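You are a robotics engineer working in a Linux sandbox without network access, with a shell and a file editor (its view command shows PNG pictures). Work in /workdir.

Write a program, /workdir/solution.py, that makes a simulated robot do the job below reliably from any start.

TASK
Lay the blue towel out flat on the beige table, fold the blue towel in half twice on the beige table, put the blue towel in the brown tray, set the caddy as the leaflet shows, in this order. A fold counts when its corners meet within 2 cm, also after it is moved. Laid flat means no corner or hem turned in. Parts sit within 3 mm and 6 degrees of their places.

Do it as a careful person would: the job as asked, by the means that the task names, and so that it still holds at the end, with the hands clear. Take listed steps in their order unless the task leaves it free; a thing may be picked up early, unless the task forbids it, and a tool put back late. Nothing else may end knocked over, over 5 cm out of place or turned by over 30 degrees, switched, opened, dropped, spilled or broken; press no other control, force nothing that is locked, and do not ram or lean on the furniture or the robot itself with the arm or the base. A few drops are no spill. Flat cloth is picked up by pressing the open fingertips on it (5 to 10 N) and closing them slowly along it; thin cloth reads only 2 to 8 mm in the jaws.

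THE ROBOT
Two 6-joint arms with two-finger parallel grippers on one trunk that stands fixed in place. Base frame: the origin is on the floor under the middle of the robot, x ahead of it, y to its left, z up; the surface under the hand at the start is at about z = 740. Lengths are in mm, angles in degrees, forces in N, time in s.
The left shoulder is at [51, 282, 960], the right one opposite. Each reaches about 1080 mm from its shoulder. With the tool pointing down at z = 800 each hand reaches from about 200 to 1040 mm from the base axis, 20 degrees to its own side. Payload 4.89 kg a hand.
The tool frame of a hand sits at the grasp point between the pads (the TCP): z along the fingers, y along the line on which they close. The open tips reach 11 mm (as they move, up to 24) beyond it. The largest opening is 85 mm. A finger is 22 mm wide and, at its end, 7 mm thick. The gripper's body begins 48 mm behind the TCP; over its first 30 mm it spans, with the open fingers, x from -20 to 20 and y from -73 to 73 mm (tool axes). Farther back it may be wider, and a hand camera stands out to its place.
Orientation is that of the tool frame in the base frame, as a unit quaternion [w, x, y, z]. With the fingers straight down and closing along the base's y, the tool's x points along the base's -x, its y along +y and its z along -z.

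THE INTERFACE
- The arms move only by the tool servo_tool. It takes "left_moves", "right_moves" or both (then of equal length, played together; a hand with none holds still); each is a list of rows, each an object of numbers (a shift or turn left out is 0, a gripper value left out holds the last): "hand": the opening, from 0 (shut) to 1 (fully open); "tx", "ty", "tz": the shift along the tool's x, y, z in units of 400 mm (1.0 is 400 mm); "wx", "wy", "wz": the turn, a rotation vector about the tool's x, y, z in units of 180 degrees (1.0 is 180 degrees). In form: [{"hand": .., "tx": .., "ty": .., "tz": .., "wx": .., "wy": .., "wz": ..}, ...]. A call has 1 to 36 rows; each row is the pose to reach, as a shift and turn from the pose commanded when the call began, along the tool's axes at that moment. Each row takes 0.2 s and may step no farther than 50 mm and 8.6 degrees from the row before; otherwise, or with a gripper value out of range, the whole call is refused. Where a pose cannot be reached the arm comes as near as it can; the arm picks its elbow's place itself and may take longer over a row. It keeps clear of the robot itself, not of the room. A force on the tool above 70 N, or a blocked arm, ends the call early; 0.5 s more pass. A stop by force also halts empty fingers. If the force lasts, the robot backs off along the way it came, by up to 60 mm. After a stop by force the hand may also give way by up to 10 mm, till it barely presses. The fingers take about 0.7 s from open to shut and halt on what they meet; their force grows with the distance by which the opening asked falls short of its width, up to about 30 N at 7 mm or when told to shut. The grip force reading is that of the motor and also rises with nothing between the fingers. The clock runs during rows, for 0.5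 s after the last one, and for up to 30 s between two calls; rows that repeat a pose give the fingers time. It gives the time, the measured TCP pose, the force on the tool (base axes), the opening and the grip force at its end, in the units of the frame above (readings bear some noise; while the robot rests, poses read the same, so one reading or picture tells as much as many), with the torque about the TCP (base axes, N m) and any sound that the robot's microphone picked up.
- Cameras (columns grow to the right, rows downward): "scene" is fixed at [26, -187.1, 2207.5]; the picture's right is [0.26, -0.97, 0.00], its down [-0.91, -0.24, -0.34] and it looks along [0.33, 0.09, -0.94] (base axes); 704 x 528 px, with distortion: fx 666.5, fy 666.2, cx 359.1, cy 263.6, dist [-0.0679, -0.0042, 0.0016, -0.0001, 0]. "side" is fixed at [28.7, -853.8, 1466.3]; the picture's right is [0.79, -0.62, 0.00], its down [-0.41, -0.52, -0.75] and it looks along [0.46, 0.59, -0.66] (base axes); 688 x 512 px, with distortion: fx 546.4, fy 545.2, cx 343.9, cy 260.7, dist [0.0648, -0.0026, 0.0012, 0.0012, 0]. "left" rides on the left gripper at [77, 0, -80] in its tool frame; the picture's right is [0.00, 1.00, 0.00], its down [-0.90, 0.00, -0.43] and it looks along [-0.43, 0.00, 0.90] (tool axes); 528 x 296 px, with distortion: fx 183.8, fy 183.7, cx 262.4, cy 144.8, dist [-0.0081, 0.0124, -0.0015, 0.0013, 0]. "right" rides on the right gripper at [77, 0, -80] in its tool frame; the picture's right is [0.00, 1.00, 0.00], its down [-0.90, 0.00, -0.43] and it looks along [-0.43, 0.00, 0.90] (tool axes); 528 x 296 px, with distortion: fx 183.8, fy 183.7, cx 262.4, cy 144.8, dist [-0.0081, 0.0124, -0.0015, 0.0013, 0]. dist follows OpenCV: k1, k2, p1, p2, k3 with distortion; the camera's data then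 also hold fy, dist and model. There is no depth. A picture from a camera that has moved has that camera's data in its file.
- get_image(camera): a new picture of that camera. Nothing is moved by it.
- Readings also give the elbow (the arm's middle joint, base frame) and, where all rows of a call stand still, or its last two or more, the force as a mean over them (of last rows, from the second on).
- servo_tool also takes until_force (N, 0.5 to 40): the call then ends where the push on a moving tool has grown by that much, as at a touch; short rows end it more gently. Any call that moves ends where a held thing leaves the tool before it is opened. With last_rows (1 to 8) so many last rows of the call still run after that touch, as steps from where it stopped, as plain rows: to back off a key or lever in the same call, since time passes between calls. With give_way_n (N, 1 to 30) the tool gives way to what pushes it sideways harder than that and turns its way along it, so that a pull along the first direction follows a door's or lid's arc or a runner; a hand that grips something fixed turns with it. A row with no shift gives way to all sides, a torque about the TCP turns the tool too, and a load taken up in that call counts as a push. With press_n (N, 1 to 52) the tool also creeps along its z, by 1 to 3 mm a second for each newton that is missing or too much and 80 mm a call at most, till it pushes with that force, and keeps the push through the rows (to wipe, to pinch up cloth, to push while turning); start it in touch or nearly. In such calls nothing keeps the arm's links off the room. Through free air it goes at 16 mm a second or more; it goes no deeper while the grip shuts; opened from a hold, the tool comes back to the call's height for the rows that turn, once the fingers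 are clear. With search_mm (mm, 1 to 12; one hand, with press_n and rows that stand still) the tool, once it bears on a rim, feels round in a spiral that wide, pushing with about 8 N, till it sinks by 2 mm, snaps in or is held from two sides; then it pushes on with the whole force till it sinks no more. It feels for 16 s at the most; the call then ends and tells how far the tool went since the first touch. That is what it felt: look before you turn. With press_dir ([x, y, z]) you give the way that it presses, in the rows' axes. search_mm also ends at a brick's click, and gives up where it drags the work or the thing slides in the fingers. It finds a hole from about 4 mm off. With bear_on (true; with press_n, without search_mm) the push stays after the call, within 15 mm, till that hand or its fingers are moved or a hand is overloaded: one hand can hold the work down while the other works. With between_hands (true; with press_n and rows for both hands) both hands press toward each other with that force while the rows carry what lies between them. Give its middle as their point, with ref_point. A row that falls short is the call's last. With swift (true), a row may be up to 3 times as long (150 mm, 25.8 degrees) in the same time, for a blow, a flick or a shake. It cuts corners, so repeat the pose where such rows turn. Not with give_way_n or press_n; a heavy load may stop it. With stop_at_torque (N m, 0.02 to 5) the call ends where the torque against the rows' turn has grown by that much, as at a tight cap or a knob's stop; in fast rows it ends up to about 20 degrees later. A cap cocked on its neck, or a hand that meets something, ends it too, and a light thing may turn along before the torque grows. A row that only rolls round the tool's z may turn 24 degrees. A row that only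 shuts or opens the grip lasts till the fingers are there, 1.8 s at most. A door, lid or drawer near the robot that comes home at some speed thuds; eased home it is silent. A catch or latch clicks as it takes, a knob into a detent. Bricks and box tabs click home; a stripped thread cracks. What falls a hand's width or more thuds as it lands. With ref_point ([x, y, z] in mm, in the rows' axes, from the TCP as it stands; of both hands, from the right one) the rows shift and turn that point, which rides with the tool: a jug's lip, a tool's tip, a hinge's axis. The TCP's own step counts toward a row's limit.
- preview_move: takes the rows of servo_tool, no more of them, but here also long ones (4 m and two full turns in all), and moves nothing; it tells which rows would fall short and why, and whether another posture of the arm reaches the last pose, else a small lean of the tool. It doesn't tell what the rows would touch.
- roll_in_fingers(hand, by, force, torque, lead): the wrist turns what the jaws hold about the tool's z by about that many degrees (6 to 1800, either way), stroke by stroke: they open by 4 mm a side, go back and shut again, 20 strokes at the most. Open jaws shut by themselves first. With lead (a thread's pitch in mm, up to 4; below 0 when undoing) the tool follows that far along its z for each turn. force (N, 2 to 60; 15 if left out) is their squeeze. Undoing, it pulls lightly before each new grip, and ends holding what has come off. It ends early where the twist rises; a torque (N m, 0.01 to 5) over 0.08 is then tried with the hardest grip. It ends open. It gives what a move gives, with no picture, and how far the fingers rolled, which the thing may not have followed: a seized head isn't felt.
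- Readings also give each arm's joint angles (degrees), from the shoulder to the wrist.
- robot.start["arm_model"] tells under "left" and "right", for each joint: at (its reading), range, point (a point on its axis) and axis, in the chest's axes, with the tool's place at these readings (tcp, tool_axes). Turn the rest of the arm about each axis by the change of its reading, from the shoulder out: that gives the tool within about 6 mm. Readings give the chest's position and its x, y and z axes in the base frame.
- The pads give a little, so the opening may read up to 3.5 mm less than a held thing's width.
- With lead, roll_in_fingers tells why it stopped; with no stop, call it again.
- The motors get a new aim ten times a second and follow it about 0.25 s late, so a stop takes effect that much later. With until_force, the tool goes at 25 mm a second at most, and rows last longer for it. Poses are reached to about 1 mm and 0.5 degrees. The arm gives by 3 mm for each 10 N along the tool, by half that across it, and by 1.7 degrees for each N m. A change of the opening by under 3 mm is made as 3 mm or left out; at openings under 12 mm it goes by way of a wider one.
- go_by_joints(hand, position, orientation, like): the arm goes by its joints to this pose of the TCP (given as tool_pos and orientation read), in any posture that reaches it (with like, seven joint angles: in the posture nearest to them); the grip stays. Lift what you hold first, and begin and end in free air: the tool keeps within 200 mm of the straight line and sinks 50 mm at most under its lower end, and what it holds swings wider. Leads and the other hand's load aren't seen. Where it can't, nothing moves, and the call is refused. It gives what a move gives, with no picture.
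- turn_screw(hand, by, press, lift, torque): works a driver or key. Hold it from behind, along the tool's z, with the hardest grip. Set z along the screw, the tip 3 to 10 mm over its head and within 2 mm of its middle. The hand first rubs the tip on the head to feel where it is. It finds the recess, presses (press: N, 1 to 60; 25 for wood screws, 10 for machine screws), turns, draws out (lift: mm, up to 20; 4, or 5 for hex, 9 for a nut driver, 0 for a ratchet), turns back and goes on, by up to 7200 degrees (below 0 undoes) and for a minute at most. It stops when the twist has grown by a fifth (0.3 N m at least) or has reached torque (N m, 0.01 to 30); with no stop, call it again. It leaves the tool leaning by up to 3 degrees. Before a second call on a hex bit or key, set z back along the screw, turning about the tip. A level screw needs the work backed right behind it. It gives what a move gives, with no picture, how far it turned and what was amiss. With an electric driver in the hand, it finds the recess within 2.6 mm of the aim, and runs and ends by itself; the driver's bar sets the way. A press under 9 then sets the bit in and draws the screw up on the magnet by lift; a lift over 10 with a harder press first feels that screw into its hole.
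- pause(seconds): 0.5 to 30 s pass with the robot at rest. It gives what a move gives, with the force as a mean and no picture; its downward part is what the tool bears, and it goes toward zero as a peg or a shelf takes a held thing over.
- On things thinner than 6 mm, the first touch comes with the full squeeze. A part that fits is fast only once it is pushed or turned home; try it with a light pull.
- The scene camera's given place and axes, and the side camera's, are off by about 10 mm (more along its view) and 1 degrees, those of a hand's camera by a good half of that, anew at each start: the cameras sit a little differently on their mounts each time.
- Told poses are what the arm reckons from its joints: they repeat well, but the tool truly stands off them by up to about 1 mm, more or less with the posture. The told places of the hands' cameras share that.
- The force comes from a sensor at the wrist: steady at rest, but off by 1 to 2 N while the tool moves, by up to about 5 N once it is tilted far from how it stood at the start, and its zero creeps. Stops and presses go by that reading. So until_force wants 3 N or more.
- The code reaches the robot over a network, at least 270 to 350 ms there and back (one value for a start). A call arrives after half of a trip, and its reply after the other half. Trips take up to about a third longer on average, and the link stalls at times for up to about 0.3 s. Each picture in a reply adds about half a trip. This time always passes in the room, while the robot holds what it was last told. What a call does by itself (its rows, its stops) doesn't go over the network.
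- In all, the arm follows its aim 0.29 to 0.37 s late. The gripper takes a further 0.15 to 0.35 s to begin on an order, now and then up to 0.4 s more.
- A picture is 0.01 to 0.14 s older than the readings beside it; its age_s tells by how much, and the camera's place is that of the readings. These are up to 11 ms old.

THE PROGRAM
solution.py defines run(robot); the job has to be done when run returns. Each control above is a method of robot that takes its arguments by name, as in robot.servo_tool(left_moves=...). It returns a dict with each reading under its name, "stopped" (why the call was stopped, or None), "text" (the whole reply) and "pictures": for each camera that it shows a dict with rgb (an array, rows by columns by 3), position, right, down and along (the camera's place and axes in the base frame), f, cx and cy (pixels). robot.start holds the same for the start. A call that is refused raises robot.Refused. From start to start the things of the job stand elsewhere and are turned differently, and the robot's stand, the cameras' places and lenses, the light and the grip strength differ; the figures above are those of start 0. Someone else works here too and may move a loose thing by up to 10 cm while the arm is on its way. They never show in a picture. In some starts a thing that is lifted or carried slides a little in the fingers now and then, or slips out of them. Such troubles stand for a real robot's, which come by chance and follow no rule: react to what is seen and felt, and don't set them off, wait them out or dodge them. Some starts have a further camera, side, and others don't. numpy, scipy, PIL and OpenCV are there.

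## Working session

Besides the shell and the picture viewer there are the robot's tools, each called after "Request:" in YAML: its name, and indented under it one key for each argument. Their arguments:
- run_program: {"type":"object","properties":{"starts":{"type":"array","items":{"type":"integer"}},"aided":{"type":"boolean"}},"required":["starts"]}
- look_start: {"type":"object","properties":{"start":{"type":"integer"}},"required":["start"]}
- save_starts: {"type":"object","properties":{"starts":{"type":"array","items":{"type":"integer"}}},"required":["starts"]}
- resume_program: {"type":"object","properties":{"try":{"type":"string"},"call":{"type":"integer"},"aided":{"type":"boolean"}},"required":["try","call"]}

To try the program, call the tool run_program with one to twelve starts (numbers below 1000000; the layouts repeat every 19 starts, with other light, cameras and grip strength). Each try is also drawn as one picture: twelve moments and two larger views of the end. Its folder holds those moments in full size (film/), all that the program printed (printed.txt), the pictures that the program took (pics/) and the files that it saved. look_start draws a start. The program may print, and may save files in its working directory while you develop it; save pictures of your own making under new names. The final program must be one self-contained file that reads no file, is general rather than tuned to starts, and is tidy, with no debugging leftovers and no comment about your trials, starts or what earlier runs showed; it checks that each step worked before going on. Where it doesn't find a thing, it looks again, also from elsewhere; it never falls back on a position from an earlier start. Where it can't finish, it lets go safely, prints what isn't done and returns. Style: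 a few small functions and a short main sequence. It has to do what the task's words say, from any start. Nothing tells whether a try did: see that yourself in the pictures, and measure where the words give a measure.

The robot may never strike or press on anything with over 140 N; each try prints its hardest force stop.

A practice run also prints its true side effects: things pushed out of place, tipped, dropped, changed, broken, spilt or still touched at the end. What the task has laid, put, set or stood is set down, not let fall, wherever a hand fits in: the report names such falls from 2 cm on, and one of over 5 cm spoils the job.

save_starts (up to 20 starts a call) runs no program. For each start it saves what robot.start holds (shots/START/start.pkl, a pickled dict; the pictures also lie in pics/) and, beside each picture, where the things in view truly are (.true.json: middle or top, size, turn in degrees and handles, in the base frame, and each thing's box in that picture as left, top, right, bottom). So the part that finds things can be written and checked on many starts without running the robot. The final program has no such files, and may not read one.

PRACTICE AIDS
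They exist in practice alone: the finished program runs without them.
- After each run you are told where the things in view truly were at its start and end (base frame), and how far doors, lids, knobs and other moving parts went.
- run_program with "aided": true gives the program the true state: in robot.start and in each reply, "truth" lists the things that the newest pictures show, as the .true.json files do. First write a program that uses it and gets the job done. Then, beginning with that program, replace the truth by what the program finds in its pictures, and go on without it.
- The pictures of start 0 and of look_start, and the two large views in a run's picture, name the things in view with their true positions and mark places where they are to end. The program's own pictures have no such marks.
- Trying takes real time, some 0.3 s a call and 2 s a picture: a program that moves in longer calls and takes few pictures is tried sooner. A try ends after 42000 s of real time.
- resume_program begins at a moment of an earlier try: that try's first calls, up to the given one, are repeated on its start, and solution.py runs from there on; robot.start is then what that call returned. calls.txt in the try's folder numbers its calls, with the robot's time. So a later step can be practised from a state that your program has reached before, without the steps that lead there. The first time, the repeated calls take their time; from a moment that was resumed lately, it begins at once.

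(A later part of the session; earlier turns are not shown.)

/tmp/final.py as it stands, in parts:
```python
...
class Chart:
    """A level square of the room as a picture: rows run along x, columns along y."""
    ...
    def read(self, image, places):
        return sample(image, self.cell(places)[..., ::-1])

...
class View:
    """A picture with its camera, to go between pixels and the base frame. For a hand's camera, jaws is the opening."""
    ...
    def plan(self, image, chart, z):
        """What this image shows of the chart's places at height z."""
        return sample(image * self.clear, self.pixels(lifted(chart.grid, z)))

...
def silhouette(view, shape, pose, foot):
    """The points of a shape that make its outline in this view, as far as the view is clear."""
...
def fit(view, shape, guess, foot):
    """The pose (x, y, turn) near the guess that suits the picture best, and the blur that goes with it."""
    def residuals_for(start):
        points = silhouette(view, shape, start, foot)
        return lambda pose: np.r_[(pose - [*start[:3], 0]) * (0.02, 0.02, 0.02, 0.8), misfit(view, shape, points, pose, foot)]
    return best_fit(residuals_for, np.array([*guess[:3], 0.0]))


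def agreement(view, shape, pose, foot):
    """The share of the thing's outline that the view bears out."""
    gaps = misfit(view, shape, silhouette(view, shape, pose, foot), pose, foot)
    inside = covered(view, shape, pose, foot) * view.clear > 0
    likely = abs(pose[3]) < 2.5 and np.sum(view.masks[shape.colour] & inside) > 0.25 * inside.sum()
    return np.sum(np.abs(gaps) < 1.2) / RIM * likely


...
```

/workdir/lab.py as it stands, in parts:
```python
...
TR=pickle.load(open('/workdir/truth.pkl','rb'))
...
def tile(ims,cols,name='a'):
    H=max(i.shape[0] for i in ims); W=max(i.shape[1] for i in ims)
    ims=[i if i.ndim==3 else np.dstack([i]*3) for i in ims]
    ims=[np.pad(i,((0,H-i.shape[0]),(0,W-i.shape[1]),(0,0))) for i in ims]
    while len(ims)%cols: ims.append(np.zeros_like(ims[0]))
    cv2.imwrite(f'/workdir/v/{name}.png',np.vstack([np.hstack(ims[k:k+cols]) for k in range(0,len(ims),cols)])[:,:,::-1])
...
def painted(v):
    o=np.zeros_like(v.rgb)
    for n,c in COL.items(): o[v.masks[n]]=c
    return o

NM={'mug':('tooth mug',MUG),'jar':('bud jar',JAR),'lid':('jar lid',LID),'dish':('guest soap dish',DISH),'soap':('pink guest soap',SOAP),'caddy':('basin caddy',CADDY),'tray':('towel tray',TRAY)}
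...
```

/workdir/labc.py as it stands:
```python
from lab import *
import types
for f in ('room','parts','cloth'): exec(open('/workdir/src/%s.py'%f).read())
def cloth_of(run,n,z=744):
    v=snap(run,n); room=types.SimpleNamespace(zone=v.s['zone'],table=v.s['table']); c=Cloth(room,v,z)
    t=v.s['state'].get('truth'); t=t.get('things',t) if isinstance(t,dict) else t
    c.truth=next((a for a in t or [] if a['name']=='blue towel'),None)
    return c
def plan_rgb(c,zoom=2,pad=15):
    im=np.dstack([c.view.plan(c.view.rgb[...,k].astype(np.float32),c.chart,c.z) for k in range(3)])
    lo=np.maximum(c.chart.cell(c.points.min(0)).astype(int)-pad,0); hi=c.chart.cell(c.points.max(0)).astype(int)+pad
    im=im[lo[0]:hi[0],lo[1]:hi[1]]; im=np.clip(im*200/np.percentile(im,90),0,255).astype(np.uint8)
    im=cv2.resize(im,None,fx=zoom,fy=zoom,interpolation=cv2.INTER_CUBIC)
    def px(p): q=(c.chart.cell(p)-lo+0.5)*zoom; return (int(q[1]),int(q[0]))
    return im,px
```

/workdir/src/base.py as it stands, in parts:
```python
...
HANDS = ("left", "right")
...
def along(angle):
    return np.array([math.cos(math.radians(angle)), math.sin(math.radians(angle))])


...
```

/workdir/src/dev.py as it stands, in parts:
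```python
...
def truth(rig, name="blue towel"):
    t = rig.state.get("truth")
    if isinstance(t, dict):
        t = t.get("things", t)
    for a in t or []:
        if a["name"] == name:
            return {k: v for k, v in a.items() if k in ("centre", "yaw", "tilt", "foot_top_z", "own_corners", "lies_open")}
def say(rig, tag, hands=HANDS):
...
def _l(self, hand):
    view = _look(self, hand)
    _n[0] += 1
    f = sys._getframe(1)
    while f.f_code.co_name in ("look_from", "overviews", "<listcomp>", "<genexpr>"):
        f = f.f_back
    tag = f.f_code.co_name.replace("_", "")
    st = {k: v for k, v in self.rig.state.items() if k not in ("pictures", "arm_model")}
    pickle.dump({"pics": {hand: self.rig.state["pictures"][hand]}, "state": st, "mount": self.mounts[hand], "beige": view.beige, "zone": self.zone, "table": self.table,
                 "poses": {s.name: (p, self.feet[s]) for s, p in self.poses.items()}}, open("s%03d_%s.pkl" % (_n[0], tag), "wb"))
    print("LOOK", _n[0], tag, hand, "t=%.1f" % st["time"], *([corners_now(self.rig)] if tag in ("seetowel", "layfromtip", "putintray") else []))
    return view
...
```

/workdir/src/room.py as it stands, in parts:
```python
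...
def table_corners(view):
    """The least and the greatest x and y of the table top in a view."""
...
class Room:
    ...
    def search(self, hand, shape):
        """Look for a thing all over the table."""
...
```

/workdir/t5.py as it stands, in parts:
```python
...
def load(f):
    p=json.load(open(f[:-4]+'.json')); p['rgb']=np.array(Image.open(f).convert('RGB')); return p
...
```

```bash
cd /workdir; cat > hv.py <<'E'
from lab import *
def things(st):
    t=st.get('truth'); t=t.get('things',t) if isinstance(t,dict) else t
    return {a['name']:a for a in t or []}
N={'mug':('tooth mug',77.5),'bud jar':('bud jar',0),'jar lid':('jar lid',0),'soap dish':('guest soap dish',-77),'soap':('pink guest soap',-77)}
A={k:[] for k in N}
for d in sorted(r for g in sys.argv[1].split(',') for r in glob.glob('runs/'+g)):
    L=open(d+'/log.txt').read().split('\n')
    for i,l in enumerate(L):
        if l.startswith('LOOK') and 'caddystands' in l:
            nm=next(k for k in N if L[i-1].startswith('CARRY '+k+' [') or L[i-2].startswith('CARRY '+k+' [') or L[i-3].startswith('CARRY '+k+' [')) if any(x.startswith('CARRY') for x in L[i-3:i]) else None
            if not nm: continue
            s=pickle.load(open('%s/s%03d_caddystands.pkl'%(d,int(l.split()[1])),'rb')); T=things(s['state'])
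            if N[nm][0] not in T or 'basin caddy' not in T: continue
            c=T['basin caddy']; way=along(c['yaw']+180); p=np.array(T[N[nm][0]]['centre'][:2])
            est=s['poses']['caddy'][0]
            off=p-(np.array(c['centre'][:2])+along(est[2])*N[nm][1]); tcp=np.array(s['state']['left_tool_pos'][:2])
            down=next((x.split()[1] for x in L[i:i+4] if x.startswith('down')),None)
            A[nm].append((d[5:],off.round(1),(est[:2]-c['centre'][:2]).round(1),(p-tcp).round(1),down))
for k in A:
    print(k,'mean off',np.mean([a[1] for a in A[k]],0).round(2),np.std([a[1] for a in A[k]],0).round(2),'caddy est-true',np.mean([a[2] for a in A[k]],0).round(2),'part-tcp',np.mean([a[3] for a in A[k]],0).round(2))
    for a in A[k]:
        if a[4] is None or abs(float(a[4]))>3: print('    ',*a)
E
python3 hv.py '027_*,030_*'
```

```text
mug mean off [-2.17 -0.87] [12.89  3.67] caddy est-true [-2.21  0.26] part-tcp [ 0.12 -1.04]
     030_start101 [ 0.6 -2.5] [ 0.  -1.1] [ 1.  -0.6] 5.8
     030_start108 [ 2.5 -1.5] [1.7 0.6] [ 0.  -2.5] 7.0
     030_start111 [ 1.2 -2.5] [1.1 0.6] [-0.6 -2.9] 8.1
     030_start112 [ 0.5 -2.5] [ 1.6 -0.7] [-0.5 -1.3] 5.8
     030_start96 [-65.2  16.5] [-64.7  16.2] [-0.5  0.7] None
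     030_start96 [1.8 0.2] [ 0. -2.] [1.8 0.5] 19.1
bud jar mean off [-0.22 -0.78] [1.53 1.28] caddy est-true [-0.15 -0.53] part-tcp [ 0.03 -0.19]
     027_start45 [-6.  2.] [-5.1 -0.1] [-0.1  2.2] None
     027_start45 [ 1. -1.] [-0.5 -0.2] [ 0.7 -0.9] 5.9
     027_start46 [-1.  1.] [-1.2 -0.8] [0.8 1.3] 3.4
     027_start50 [ 0. -3.] [-0.6 -1. ] [ 0.3 -1.5] 7.2
     030_start113 [ 1. -2.] [ 0.1 -0.5] [ 0.6 -0.9] 6.3
jar lid mean off [ 0.14 -0.23] [0.69 0.73] caddy est-true [ 0.12 -0.48] part-tcp [-0.01  0.45]
soap dish mean off [-0.37 -0.82] [1.08 0.78] caddy est-true [ 0.16 -0.43] part-tcp [-0.25 26.76]
     030_start107 [ 1.7 -2. ] [-0.3 -1.2] [ 1.6 27. ] 5.2
     030_start109 [ 0.9 -0. ] [-0.2  0.7] [ 0.6 26.1] 4.8
soap mean off [ 0.14 -0.83] [1.05 1.44] caddy est-true [ 0.1  -0.26] part-tcp [ 0.14 -0.55]
```

```bash
cd /workdir; cat > fl.py <<'E'
from labc import *
import re
ims=[]
for d in sorted(glob.glob('runs/'+sys.argv[1])):
    pend=None;acc=[]
    for l in open(d+'/log.txt'):
        if l.startswith('LOOK') and 'seetowel' in l: n=int(l.split()[1])
        if l.startswith('FLAT?'):
            sp=float(re.search(r'\] (\d\.\d+)',l)[1]); g=re.findall(r'\[[^\]]*\]',l)[1].strip('[]').split()
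            if sp>0.985 and max(map(float,g))<22: acc.append(n)
    if not acc: continue
    c=cloth_of(d[5:],acc[-1]); im,px=plan_rgb(c,2,8); im=np.ascontiguousarray(im)
    cv2.putText(im,'%s %.3f %s'%(d[-3:],c.spread,c.truth and c.truth['lies_open']),(5,15),0,0.5,(255,0,0),1)
    ims.append(cv2.resize(im,(500,330)))
while len(ims)%3: ims.append(np.zeros_like(ims[0]))
cv2.imwrite('v/a.png',np.vstack([np.hstack(ims[i:i+3]) for i in range(0,len(ims),3)])[...,::-1])
E
python3 fl.py '030_*'
```

```text
(no output)
```

View /workdir/v/a.png

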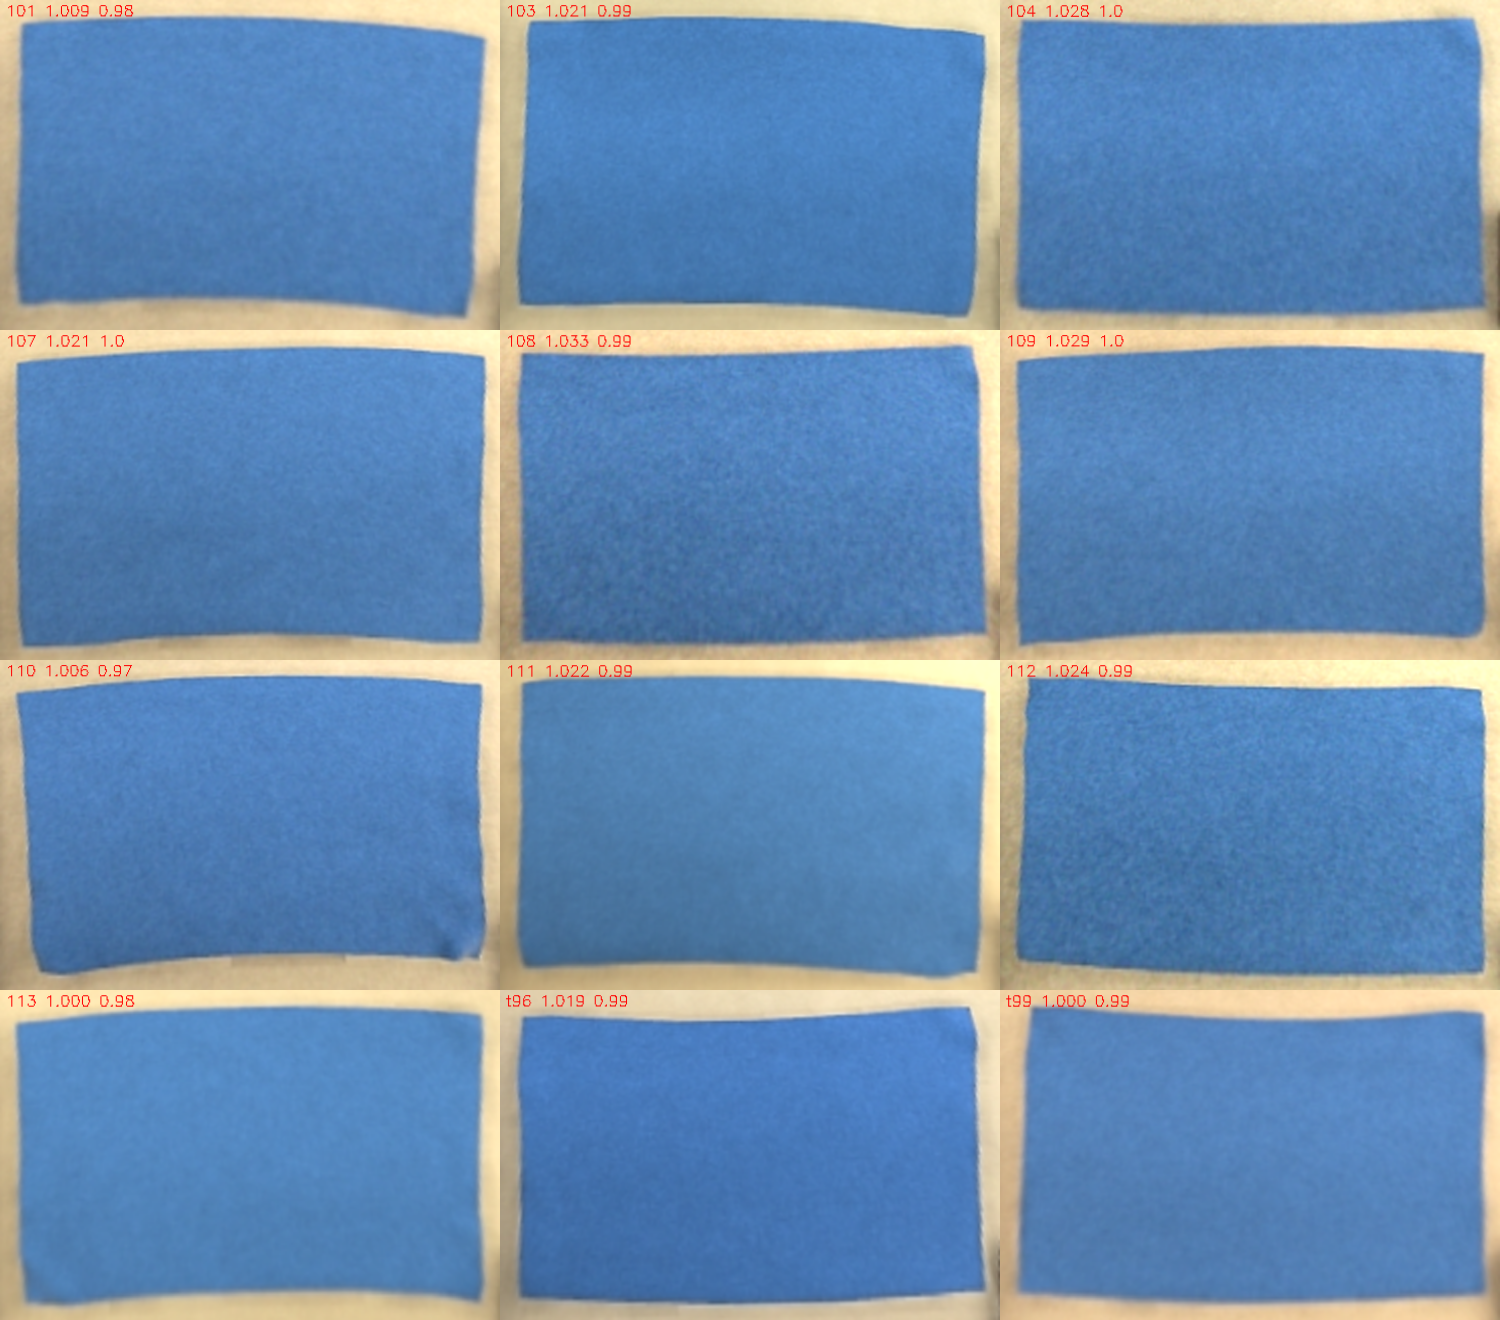

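Request:
save_starts:
  starts: [2000,2001,2002,2003,2004,2005,2006,2007,2008,2009,2010,2011,2012,2013,2014,2015,2016,2017,2018,2019]

```text
shots/2000: start.pkl, pics/000_scene.true.json, pics/000_right.true.json, pics/000_left.true.json, pics/000_side.true.json
shots/2001: start.pkl, pics/000_scene.true.json, pics/000_right.true.json, pics/000_left.true.json, pics/000_side.true.json
shots/2002: start.pkl, pics/000_scene.true.json, pics/000_right.true.json, pics/000_left.true.json, pics/000_side.true.json
shots/2003: start.pkl, pics/000_scene.true.json, pics/000_right.true.json, pics/000_left.true.json, pics/000_side.true.json
shots/2004: start.pkl, pics/000_scene.true.json, pics/000_right.true.json, pics/000_left.true.json, pics/000_side.true.json
shots/2005: start.pkl, pics/000_scene.true.json, pics/000_right.true.json, pics/000_left.true.json, pics/000_side.true.json
shots/2006: start.pkl, pics/000_scene.true.json, pics/000_right.true.json, pics/000_left.true.json, pics/000_side.true.json
shots/2007: start.pkl, pics/000_scene.true.json, pics/000_right.true.json, pics/000_left.true.json, pics/000_side.true.json
shots/2008: start.pkl, pics/000_scene.true.json, pics/000_right.true.json, pics/000_left.true.json, pics/000_side.true.json
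shots/2009: start.pkl, pics/000_scene.true.json, pics/000_right.true.json, pics/000_left.true.json, pics/000_side.true.json
shots/2010: start.pkl, pics/000_scene.true.json, pics/000_right.true.json, pics/000_left.true.json, pics/000_side.true.json
shots/2011: start.pkl, pics/000_scene.true.json, pics/000_right.true.json, pics/000_left.true.json, pics/000_side.true.json
shots/2012: start.pkl, pics/000_scene.true.json, pics/000_right.true.json, pics/000_left.true.json, pics/000_side.true.json
shots/2013: start.pkl, pics/000_scene.true.json, pics/000_right.true.json, pics/000_left.true.json, pics/000_side.true.json
shots/2014: start.pkl, pics/000_scene.true.json, pics/000_right.true.json, pics/000_left.true.json, pics/000_side.true.json
shots/2015: start.pkl, pics/000_scene.true.json, pics/000_right.true.json, pics/000_left.true.json, pics/000_side.true.json
shots/2016: start.pkl, pics/000_scene.true.json, pics/000_right.true.json, pics/000_left.true.json, pics/000_side.true.json
shots/2017: start.pkl, pics/000_scene.true.json, pics/000_right.true.json, pics/000_left.true.json, pics/000_side.true.json
shots/2018: start.pkl, pics/000_scene.true.json, pics/000_right.true.json, pics/000_left.true.json, pics/000_side.true.json
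shots/2019: start.pkl, pics/000_scene.true.json, pics/000_right.true.json, pics/000_left.true.json, pics/000_side.true.json
```

```bash
cd /workdir; cat lab.py; ls shots | wc -l; ls shots/2000 shots/2000/*
```

```text
import pickle,glob,sys,json,time
exec(open('/workdir/src/base.py').read()); exec(open('/workdir/src/view.py').read()); exec(open('/workdir/src/shapes.py').read())
TR=pickle.load(open('/workdir/truth.pkl','rb'))
def snaps(run,tag=None):
    out=[]
    for f in sorted(glob.glob(f'/workdir/runs/{run}/s[0-9]*.pkl')):
        if tag is None or f.split('/')[-1][5:-4] in tag.split(','): out.append(pickle.load(open(f,'rb')))
    return out
def views(run,tag,cam): return [View(s["pics"][cam],s.get("beige",beige_of(run,cam)),s["state"][cam+"_gripper_width"] if cam in HANDS else None).mounted(s.get("mount",np.zeros(6))) for s in snaps(run,tag) if cam in s['pics']]
def tile(ims,cols,name='a'):
    H=max(i.shape[0] for i in ims); W=max(i.shape[1] for i in ims)
    ims=[i if i.ndim==3 else np.dstack([i]*3) for i in ims]
    ims=[np.pad(i,((0,H-i.shape[0]),(0,W-i.shape[1]),(0,0))) for i in ims]
    while len(ims)%cols: ims.append(np.zeros_like(ims[0]))
    cv2.imwrite(f'/workdir/v/{name}.png',np.vstack([np.hstack(ims[k:k+cols]) for k in range(0,len(ims),cols)])[:,:,::-1])
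S9=[1,4,5,8,9,12,14,15,16,18]
np.set_printoptions(precision=2,suppress=True,linewidth=200)
COL={'beige':(200,180,120),'white':(255,255,255),'teal':(0,200,150),'brown':(130,60,0),'pink':(255,100,200),'blue':(0,60,255)}
def painted(v):
    o=np.zeros_like(v.rgb)
    for n,c in COL.items(): o[v.masks[n]]=c
    return o

NM={'mug':('tooth mug',MUG),'jar':('bud jar',JAR),'lid':('jar lid',LID),'dish':('guest soap dish',DISH),'soap':('pink guest soap',SOAP),'caddy':('basin caddy',CADDY),'tray':('towel tray',TRAY)}
def true_pose(k,tag):
    t=TR[k][NM[tag][0]]; return np.array([*t['centre'][:2],t['yaw']+(90 if tag in('dish','soap','tray') else 0)])
def snap(run,n):
    s=pickle.load(open(glob.glob(f'/workdir/runs/{run}/s%03d_*.pkl'%n)[0],'rb')); cam=list(s['pics'])[0]
    v=View(s["pics"][cam],s.get("beige",beige_of(run,cam)),s["state"][cam+"_gripper_width"] if cam in HANDS else None).mounted(s.get('mount',np.zeros(6))); v.s=s; return v

import functools
@functools.lru_cache(None)
def beige_of(run,cam):
    for f in sorted(glob.glob(f'/workdir/runs/{run}/s[0-9]*.pkl')):
        s=pickle.load(open(f,'rb'))
        if cam in s['pics']: return table_tint(s['pics'][cam]['rgb'])
40
shots/2000/start.pkl

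shots/2000:
pics
start.pkl

shots/2000/pics:
000_left.json
000_left.png
000_left.true.json
000_right.json
000_right.png
000_right.true.json
000_scene.json
000_scene.png
000_scene.true.json
000_side.json
000_side.png
000_side.true.json
```

```bash
cd /workdir; cat > ct.py <<'E'
from labc import *
import os
def one(k):
    S=pickle.load(open(f'shots/{k}/start.pkl','rb')); out=[]
    T={}
    for cam in ('scene','left','right'):
        t=json.load(open(f'shots/{k}/pics/000_{cam}.true.json')); t=t.get('things',t) if isinstance(t,dict) else t
        T[cam]={a['name']:a for a in t}
    A={**T['right'],**T['left'],**T['scene']}
    tc=np.array(TR[k%19]['towel tray']['centre'][:2])+(160,380)
    v=View(S['pictures']['scene'])
    try: e=(table_corners(v)-np.array([tc-(355,645),tc+(355,645)])).round().astype(int).ravel().tolist()
    except Trouble: e='NO TABLE'
    out.append('%d L%d %s'%(k,k%19,e))
    for cam in HANDS:
        v=View(S['pictures'][cam],None,85)
        ch=Chart(tc,640,5.0); on=np.all(np.abs(ch.grid-tc)<(340,630),-1)&(v.plan(v.clear,ch,740)>0.99)
        o='%s tint %s beige %.2f'%(cam[0],v.beige.round(2),(v.plan(v.masks['beige'],ch,740)[on]>0.5).mean())
        for tag,(n,sh) in NM.items():
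            if n in T[cam]:
                t=T[cam][n]; p=np.array([*t['centre'][:2],t['yaw']+(90 if tag in('dish','soap','tray') else 0)])
                if len(silhouette(v,sh,p,740))<95: continue
                f=fit(v,sh,p,740); o+=' %s %.2f'%(tag,agreement(v,sh,f,740))
        o+=' blue %d'%((v.plan(v.masks['blue'],ch,750)[on]>0.5).sum()*25/1228.5)
        out.append(o)
    return ' | '.join(out)
from multiprocessing import Pool
with Pool(4) as p:
    for o in p.map(one,range(int(sys.argv[1]),int(sys.argv[2]))): print(o)
E
nproc; time python3 ct.py 2000 2020
```

```text
2
2000 L5 [2, -20, -3, 0] | l tint [ 0.05 -0.18] beige 0.72 mug 0.85 lid 1.00 dish 1.00 soap 0.98 blue 14 | r tint [ 0.03 -0.18] beige 0.70 lid 1.00 blue 23
2001 L6 [-13, 25, -8, 10] | l tint [ 0.14 -0.22] beige 0.72 mug 1.00 jar 1.00 soap 1.00 blue 10 | r tint [ 0.15 -0.24] beige 0.60 mug 0.79 soap 0.00 blue 23
2002 L7 [-3, -205, 22, -15] | l tint [ 0.14 -0.24] beige 0.81 jar 1.00 lid 1.00 dish 0.81 soap 1.00 blue 5 | r tint [ 0.1  -0.24] beige 0.59 dish 0.94 blue 25
2003 L8 [12, 55, 22, 25] | l tint [ 0.08 -0.26] beige 0.57 dish 1.00 caddy 1.00 blue 29 | r tint [ 0.12 -0.3 ] beige 0.64 blue 26
2004 L9 [-18, 210, -33, 15] | l tint [ 0.12 -0.22] beige 0.63 mug 1.00 caddy 0.97 blue 26 | r tint [ 0.15 -0.24] beige 0.61 mug 0.83 dish 0.77 blue 26
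2005 L10 [2, 55, -8, 30] | l tint [ 0.07 -0.26] beige 0.65 caddy 0.99 blue 3 | r tint [ 0.1 -0.3] beige 0.58 blue 26
2006 L11 [-23, -65, -18, -5] | l tint [ 0.09 -0.26] beige 0.73 lid 1.00 soap 1.00 caddy 1.00 blue 19 | r tint [ 0.1  -0.29] beige 0.51 mug 1.00 lid 0.79 soap 1.00 blue 26
2007 L12 [12, -150, 17, 0] | l tint [ 0.08 -0.2 ] beige 0.56 mug 1.00 dish 1.00 blue 3 | r tint [-0.06 -0.15] beige 0.73 soap 1.00 blue 24
2008 L13 [-8, -5, 7, 15] | l tint [ 0.08 -0.24] beige 0.62 lid 1.00 dish 1.00 caddy 0.91 blue 0 | r tint [ 0.1  -0.24] beige 0.71 mug 0.86 jar 0.81 dish 0.68 blue 20
2009 L14 [-18, 110, -28, 0] | l tint [ 0.12 -0.26] beige 0.64 mug 0.93 caddy 0.98 blue 29 | r tint [ 0.09 -0.21] beige 0.72 blue 24
2010 L15 [-3, -4, 2, -20] | l tint [ 0.08 -0.24] beige 0.65 mug 0.79 jar 1.00 lid 1.00 caddy 0.99 blue 28 | r tint [ 0.1  -0.24] beige 0.66 mug 0.99 blue 21
2011 L16 [17, 125, 42, -15] | l tint [ 0.05 -0.16] beige 0.61 mug 0.73 lid 1.00 soap 1.00 caddy 1.00 blue 32 | r tint [ 0.05 -0.18] beige 0.57 mug 0.95 blue 30
2012 L17 [-33, -110, -43, -5] | l tint [ 0.06 -0.16] beige 0.69 mug 1.00 jar 0.98 dish 1.00 soap 1.00 blue 11 | r tint [ 0.09 -0.2 ] beige 0.63 dish 0.83 blue 21
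2013 L18 [-18, 30, 7, 20] | l tint [ 0.1  -0.24] beige 0.70 mug 1.00 dish 1.00 caddy 0.99 blue 32 | r tint [ 0.08 -0.24] beige 0.49 dish 0.90 blue 30
2014 L0 [-3, 145, -3, 10] | l tint [ 0.07 -0.2 ] beige 0.54 caddy 0.99 blue 18 | r tint [ 0.08 -0.2 ] beige 0.63 mug 0.89 soap 0.73 blue 30
2015 L1 [-8, -20, -3, -20] | l tint [ 0.14 -0.32] beige 0.56 jar 1.00 lid 1.00 dish 1.00 blue 4 | r tint [ 0.12 -0.3 ] beige 0.72 lid 1.00 dish 0.95 blue 26
2016 L2 [-3, -85, 7, 25] | l tint [ 0.08 -0.22] beige 0.71 mug 0.59 jar 1.00 soap 1.00 caddy 1.00 blue 35 | r tint [ 0.08 -0.22] beige 0.52 blue 26
2017 L3 [-28, -160, 27, -10] | l tint [ 0.1  -0.26] beige 0.71 mug 0.91 jar 1.00 dish 1.00 soap 1.00 blue 26 | r tint [ 0.08 -0.24] beige 0.66 blue 24
2018 L4 [27, -110, 37, -5] | l tint [ 0.07 -0.22] beige 0.92 blue 0 | r tint [ 0.07 -0.2 ] beige 0.72 lid 0.00 blue 19
2019 L5 [37, -145, 52, 10] | l tint [ 0.14 -0.22] beige 0.72 lid 1.00 soap 1.00 blue 2 | r tint [ 0.1  -0.22] beige 0.71 lid 1.00 blue 22
real	0m7.769s
user	0m13.172s
sys	0m1.091s
```

Request:
save_starts:
  starts: [2020,2021,2022,2023,2024,2025,2026,2027,2028,2029,2030,2031,2032,2033,2034,2035,2036,2037,2038,2039]

```text
shots/2020: start.pkl, pics/000_scene.true.json, pics/000_right.true.json, pics/000_left.true.json, pics/000_side.true.json
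shots/2021: start.pkl, pics/000_scene.true.json, pics/000_right.true.json, pics/000_left.true.json, pics/000_side.true.json
shots/2022: start.pkl, pics/000_scene.true.json, pics/000_right.true.json, pics/000_left.true.json, pics/000_side.true.json
shots/2023: start.pkl, pics/000_scene.true.json, pics/000_right.true.json, pics/000_left.true.json, pics/000_side.true.json
shots/2024: start.pkl, pics/000_scene.true.json, pics/000_right.true.json, pics/000_left.true.json, pics/000_side.true.json
shots/2025: start.pkl, pics/000_scene.true.json, pics/000_right.true.json, pics/000_left.true.json, pics/000_side.true.json
shots/2026: start.pkl, pics/000_scene.true.json, pics/000_right.true.json, pics/000_left.true.json, pics/000_side.true.json
shots/2027: start.pkl, pics/000_scene.true.json, pics/000_right.true.json, pics/000_left.true.json, pics/000_side.true.json
shots/2028: start.pkl, pics/000_scene.true.json, pics/000_right.true.json, pics/000_left.true.json, pics/000_side.true.json
shots/2029: start.pkl, pics/000_scene.true.json, pics/000_right.true.json, pics/000_left.true.json, pics/000_side.true.json
shots/2030: start.pkl, pics/000_scene.true.json, pics/000_right.true.json, pics/000_left.true.json, pics/000_side.true.json
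shots/2031: start.pkl, pics/000_scene.true.json, pics/000_right.true.json, pics/000_left.true.json, pics/000_side.true.json
shots/2032: start.pkl, pics/000_scene.true.json, pics/000_right.true.json, pics/000_left.true.json, pics/000_side.true.json
shots/2033: start.pkl, pics/000_scene.true.json, pics/000_right.true.json, pics/000_left.true.json, pics/000_side.true.json
shots/2034: start.pkl, pics/000_scene.true.json, pics/000_right.true.json, pics/000_left.true.json, pics/000_side.true.json
shots/2035: start.pkl, pics/000_scene.true.json, pics/000_right.true.json, pics/000_left.true.json, pics/000_side.true.json
shots/2036: start.pkl, pics/000_scene.true.json, pics/000_right.true.json, pics/000_left.true.json, pics/000_side.true.json
shots/2037: start.pkl, pics/000_scene.true.json, pics/000_right.true.json, pics/000_left.true.json, pics/000_side.true.json
shots/2038: start.pkl, pics/000_scene.true.json, pics/000_right.true.json, pics/000_left.true.json, pics/000_side.true.json
shots/2039: start.pkl, pics/000_scene.true.json, pics/000_right.true.json, pics/000_left.true.json, pics/000_side.true.json
```

Request:
save_starts:
  starts: [2040,2041,2042,2043,2044,2045,2046,2047,2048,2049,2050,2051,2052,2053,2054,2055,2056,2057,2058,2059]

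```text
shots/2040: start.pkl, pics/000_scene.true.json, pics/000_right.true.json, pics/000_left.true.json, pics/000_side.true.json
shots/2041: start.pkl, pics/000_scene.true.json, pics/000_right.true.json, pics/000_left.true.json, pics/000_side.true.json
shots/2042: start.pkl, pics/000_scene.true.json, pics/000_right.true.json, pics/000_left.true.json, pics/000_side.true.json
shots/2043: start.pkl, pics/000_scene.true.json, pics/000_right.true.json, pics/000_left.true.json, pics/000_side.true.json
shots/2044: start.pkl, pics/000_scene.true.json, pics/000_right.true.json, pics/000_left.true.json, pics/000_side.true.json
shots/2045: start.pkl, pics/000_scene.true.json, pics/000_right.true.json, pics/000_left.true.json, pics/000_side.true.json
shots/2046: start.pkl, pics/000_scene.true.json, pics/000_right.true.json, pics/000_left.true.json, pics/000_side.true.json
shots/2047: start.pkl, pics/000_scene.true.json, pics/000_right.true.json, pics/000_left.true.json, pics/000_side.true.json
shots/2048: start.pkl, pics/000_scene.true.json, pics/000_right.true.json, pics/000_left.true.json, pics/000_side.true.json
shots/2049: start.pkl, pics/000_scene.true.json, pics/000_right.true.json, pics/000_left.true.json, pics/000_side.true.json
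shots/2050: start.pkl, pics/000_scene.true.json, pics/000_right.true.json, pics/000_left.true.json, pics/000_side.true.json
shots/2051: start.pkl, pics/000_scene.true.json, pics/000_right.true.json, pics/000_left.true.json, pics/000_side.true.json
shots/2052: start.pkl, pics/000_scene.true.json, pics/000_right.true.json, pics/000_left.true.json, pics/000_side.true.json
shots/2053: start.pkl, pics/000_scene.true.json, pics/000_right.true.json, pics/000_left.true.json, pics/000_side.true.json
shots/2054: start.pkl, pics/000_scene.true.json, pics/000_right.true.json, pics/000_left.true.json, pics/000_side.true.json
shots/2055: start.pkl, pics/000_scene.true.json, pics/000_right.true.json, pics/000_left.true.json, pics/000_side.true.json
shots/2056: start.pkl, pics/000_scene.true.json, pics/000_right.true.json, pics/000_left.true.json, pics/000_side.true.json
shots/2057: start.pkl, pics/000_scene.true.json, pics/000_right.true.json, pics/000_left.true.json, pics/000_side.true.json
shots/2058: start.pkl, pics/000_scene.true.json, pics/000_right.true.json, pics/000_left.true.json, pics/000_side.true.json
shots/2059: start.pkl, pics/000_scene.true.json, pics/000_right.true.json, pics/000_left.true.json, pics/000_side.true.json
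```

```bash
cd /workdir; ls shots | wc -l; python3 ct.py 2020 2060
```

```text
80
2020 L6 [-3, -170, 2, -10] | l tint [ 0.05 -0.18] beige 0.74 jar 1.00 soap 1.00 blue 4 | r tint [ 0.03 -0.16] beige 0.70 soap 0.00 blue 14
2021 L7 [2, 0, -8, -10] | l tint [ 0.08 -0.2 ] beige 0.72 mug 0.97 jar 1.00 lid 1.00 dish 1.00 soap 1.00 blue 13 | r tint [ 0.1  -0.21] beige 0.59 dish 0.96 soap 1.00 blue 22
2022 L8 [2, 270, 17, 25] | l tint [ 0.12 -0.2 ] beige 0.58 dish 1.00 caddy 0.98 blue 27 | r tint [ 0.07 -0.2 ] beige 0.64 blue 27
2023 L9 [12, 270, 17, 20] | l tint [ 0.1  -0.24] beige 0.66 mug 0.92 caddy 0.98 blue 29 | r tint [ 0.1  -0.21] beige 0.60 dish 0.94 blue 22
2024 L10 [7, 0, 2, -15] | l tint [ 0.07 -0.24] beige 0.68 mug 0.84 lid 1.00 caddy 1.00 blue 15 | r tint [ 0.09 -0.22] beige 0.60 mug 0.77 blue 24
2025 L11 [-3, -150, -8, 10] | l tint [ 0.12 -0.24] beige 0.76 mug 0.77 lid 1.00 dish 0.97 soap 1.00 caddy 1.00 blue 17 | r tint [ 0.12 -0.24] beige 0.48 mug 1.00 soap 0.98 blue 25
2026 L12 [2, -35, 12, -10] | l tint [ 0.16 -0.28] beige 0.58 mug 1.00 jar 1.00 lid 1.00 dish 1.00 soap 1.00 blue 14 | r tint [ 0.1  -0.24] beige 0.66 soap 1.00 blue 24
2027 L13 [7, -10, 27, 65] | l tint [ 0.12 -0.28] beige 0.56 jar 0.92 lid 1.00 dish 1.00 blue 6 | r tint [ 0.12 -0.24] beige 0.73 mug 0.75 jar 0.87 dish 0.92 blue 20
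2028 L14 [-3, 275, 2, -10] | l tint [ 0.14 -0.29] beige 0.67 mug 0.91 caddy 0.97 blue 27 | r tint [ 0.12 -0.28] beige 0.60 mug 1.00 blue 30
2029 L15 [2, -30, 12, 0] | l tint [ 0.1  -0.24] beige 0.62 blue 0 | r tint [ 0.09 -0.24] beige 0.70 mug 0.84 blue 17
2030 L16 [2, 395, 2, -30] | l tint [ 0.07 -0.2 ] beige 0.59 mug 0.71 lid 1.00 soap 1.00 caddy 0.98 blue 30 | r tint [ 0.1  -0.24] beige 0.67 blue 15
2031 L17 [-3, -25, -3, 10] | l tint [ 0.1  -0.24] beige 0.76 jar 1.00 soap 1.00 blue 0 | r tint [ 0.09 -0.22] beige 0.66 dish 0.88 blue 20
2032 L18 [-13, 65, -8, 45] | l tint [ 0.12 -0.3 ] beige 0.74 mug 1.00 lid 1.00 dish 0.99 caddy 0.99 blue 24 | r tint [ 0.12 -0.32] beige 0.53 dish 0.90 blue 29
2033 L0 [-13, 65, -3, 0] | l tint [ 0.07 -0.22] beige 0.50 lid 1.00 soap 1.00 caddy 0.99 blue 29 | r tint [ 0.05 -0.26] beige 0.67 blue 27
2034 L1 [2, -155, 7, 25] | l tint [ 0.12 -0.24] beige 0.67 blue 0 | r tint [ 0.12 -0.26] beige 0.75 blue 10
2035 L2 [-13, 255, 2, 20] | l tint [ 0.09 -0.28] beige 0.71 mug 0.51 caddy 0.97 blue 20 | r tint [ 0.12 -0.29] beige 0.64 blue 19
2036 L3 [-8, 45, 22, 20] | l tint [ 0.06 -0.24] beige 0.62 mug 1.00 jar 1.00 dish 1.00 soap 1.00 blue 27 | r tint [ 0.16 -0.3 ] beige 0.61 blue 29
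2037 L4 [-18, -15, -11, 5] | l tint [ 0.17 -0.3 ] beige 0.98 blue 0 | r tint [ 0.1  -0.26] beige 0.72 lid 0.00 blue 19
2038 L5 [-8, -115, -3, 15] | l tint [ 0.07 -0.2 ] beige 0.72 lid 1.00 soap 1.00 blue 0 | r tint [ 0.07 -0.2 ] beige 0.67 lid 1.00 blue 25
2039 L6 [-8, -140, -18, 25] | l tint [ 0.08 -0.24] beige 0.79 soap 1.00 blue 3 | r tint [ 0.07 -0.24] beige 0.61 mug 0.73 soap 0.00 blue 23
2040 L7 [-28, -39, -33, -15] | l tint [ 0.07 -0.2 ] beige 0.77 mug 1.00 jar 1.00 lid 1.00 dish 0.86 soap 1.00 blue 19 | r tint [ 0.05 -0.18] beige 0.70 dish 0.95 blue 17
2041 L8 [2, 180, -18, 15] | l tint [-0.03 -0.14] beige 0.57 dish 0.98 caddy 0.98 blue 26 | r tint [ 0.07 -0.2 ] beige 0.64 blue 25
2042 L9 [-18, -115, -18, 0] | l tint [ 0.1  -0.26] beige 0.64 blue 8 | r tint [ 0.08 -0.26] beige 0.59 mug 0.97 blue 23
2043 L10 [-3, 10, -8, -25] | l tint [ 0.1  -0.24] beige 0.71 caddy 1.00 blue 6 | r tint [ 0.03 -0.2 ] beige 0.67 blue 19
2044 L11 [2, 55, 12, 15] | l tint [ 0.1  -0.29] beige 0.71 mug 0.95 lid 1.00 soap 1.00 blue 21 | r tint [ 0.12 -0.29] beige 0.57 mug 1.00 soap 1.00 blue 24
2045 L12 [2, -75, 17, -10] | l tint [ 0.12 -0.28] beige 0.61 mug 1.00 dish 1.00 blue 1 | r tint [ 0.1  -0.29] beige 0.71 soap 1.00 blue 26
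2046 L13 [-33, -70, -23, -20] | l tint [ 0.07 -0.21] beige 0.71 jar 1.00 lid 1.00 dish 1.00 soap 1.00 blue 4 | r tint [ 0.06 -0.2 ] beige 0.77 dish 0.95 blue 20
2047 L14 [-13, 15, -18, 0] | l tint [ 0.12 -0.24] beige 0.69 mug 0.88 caddy 0.98 blue 25 | r tint [ 0.12 -0.24] beige 0.67 mug 1.00 blue 29
2048 L15 [-23, 270, -23, -45] | l tint [ 0.12 -0.24] beige 0.63 mug 0.83 caddy 0.98 blue 16 | r tint [ 0.14 -0.26] beige 0.76 blue 5
2049 L16 [-28, 10, -8, 45] | l tint [ 0.08 -0.2 ] beige 0.62 mug 0.78 lid 1.00 soap 1.00 caddy 1.00 blue 31 | r tint [ 0.07 -0.22] beige 0.55 mug 0.78 blue 28
2050 L17 [2, -65, 2, 25] | l tint [ 0.1  -0.24] beige 0.77 mug 1.00 jar 1.00 lid 1.00 dish 0.95 soap 1.00 blue 18 | r tint [ 0.05 -0.22] beige 0.62 dish 1.00 soap 1.00 blue 25
2051 L18 [12, -115, 22, 0] | l tint [ 0.1  -0.24] beige 0.78 mug 0.85 caddy 1.00 blue 2 | r tint [ 0.07 -0.22] beige 0.52 dish 0.94 blue 30
2052 L0 [2, 155, 7, -20] | l tint [ 0.16 -0.24] beige 0.54 mug 0.92 jar 1.00 lid 1.00 soap 1.00 caddy 1.00 blue 32 | r tint [ 0.14 -0.26] beige 0.68 blue 27
2053 L1 [-3, -25, 12, -5] | l tint [ 0.1  -0.28] beige 0.65 jar 1.00 lid 1.00 blue 0 | r tint [ 0.12 -0.3 ] beige 0.82 blue 3
2054 L2 [7, 185, 12, 0] | l tint [ 0.14 -0.24] beige 0.72 mug 0.62 jar 1.00 soap 1.00 caddy 0.99 blue 25 | r tint [ 0.08 -0.24] beige 0.76 blue 15
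2055 L3 [-23, -230, -33, -30] | l tint [ 0.07 -0.2 ] beige 0.67 mug 0.94 jar 1.00 dish 1.00 soap 1.00 blue 25 | r tint [ 0.1  -0.24] beige 0.54 mug 0.81 blue 28
2056 L4 [12, -218, 7, -20] | l tint [ 0.09 -0.22] beige 0.80 blue 0 | r tint [ 0.08 -0.22] beige 0.70 lid 1.00 blue 24
2057 L5 [-13, -255, 2, 10] | l tint [ 0.12 -0.26] beige 0.75 lid 1.00 soap 1.00 blue 0 | r tint [ 0.17 -0.3 ] beige 0.64 dish 0.94 soap 0.99 blue 26
2058 L6 [22, -35, 52, 10] | l tint [ 0.07 -0.22] beige 0.68 mug 1.00 jar 1.00 soap 1.00 blue 15 | r tint [ 0.12 -0.26] beige 0.67 soap 0.00 blue 18
2059 L7 [2, -50, -3, 30] | l tint [ 0.1  -0.24] beige 0.69 mug 1.00 jar 1.00 lid 1.00 dish 0.98 soap 1.00 blue 20 | r tint [ 0.07 -0.21] beige 0.64 dish 0.99 blue 23
```

```bash
cd /workdir; python3 - <<'E'
from lab import *
ims=[]
for k,cam in ((2007,'right'),(2041,'left'),(2035,'left'),(2020,'right')):
    S=pickle.load(open(f'shots/{k}/start.pkl','rb')); v=View(S['pictures'][cam],None,85); ims+=[v.rgb,painted(v)]
tile(ims,2)
E
```

```text
(no output)
```

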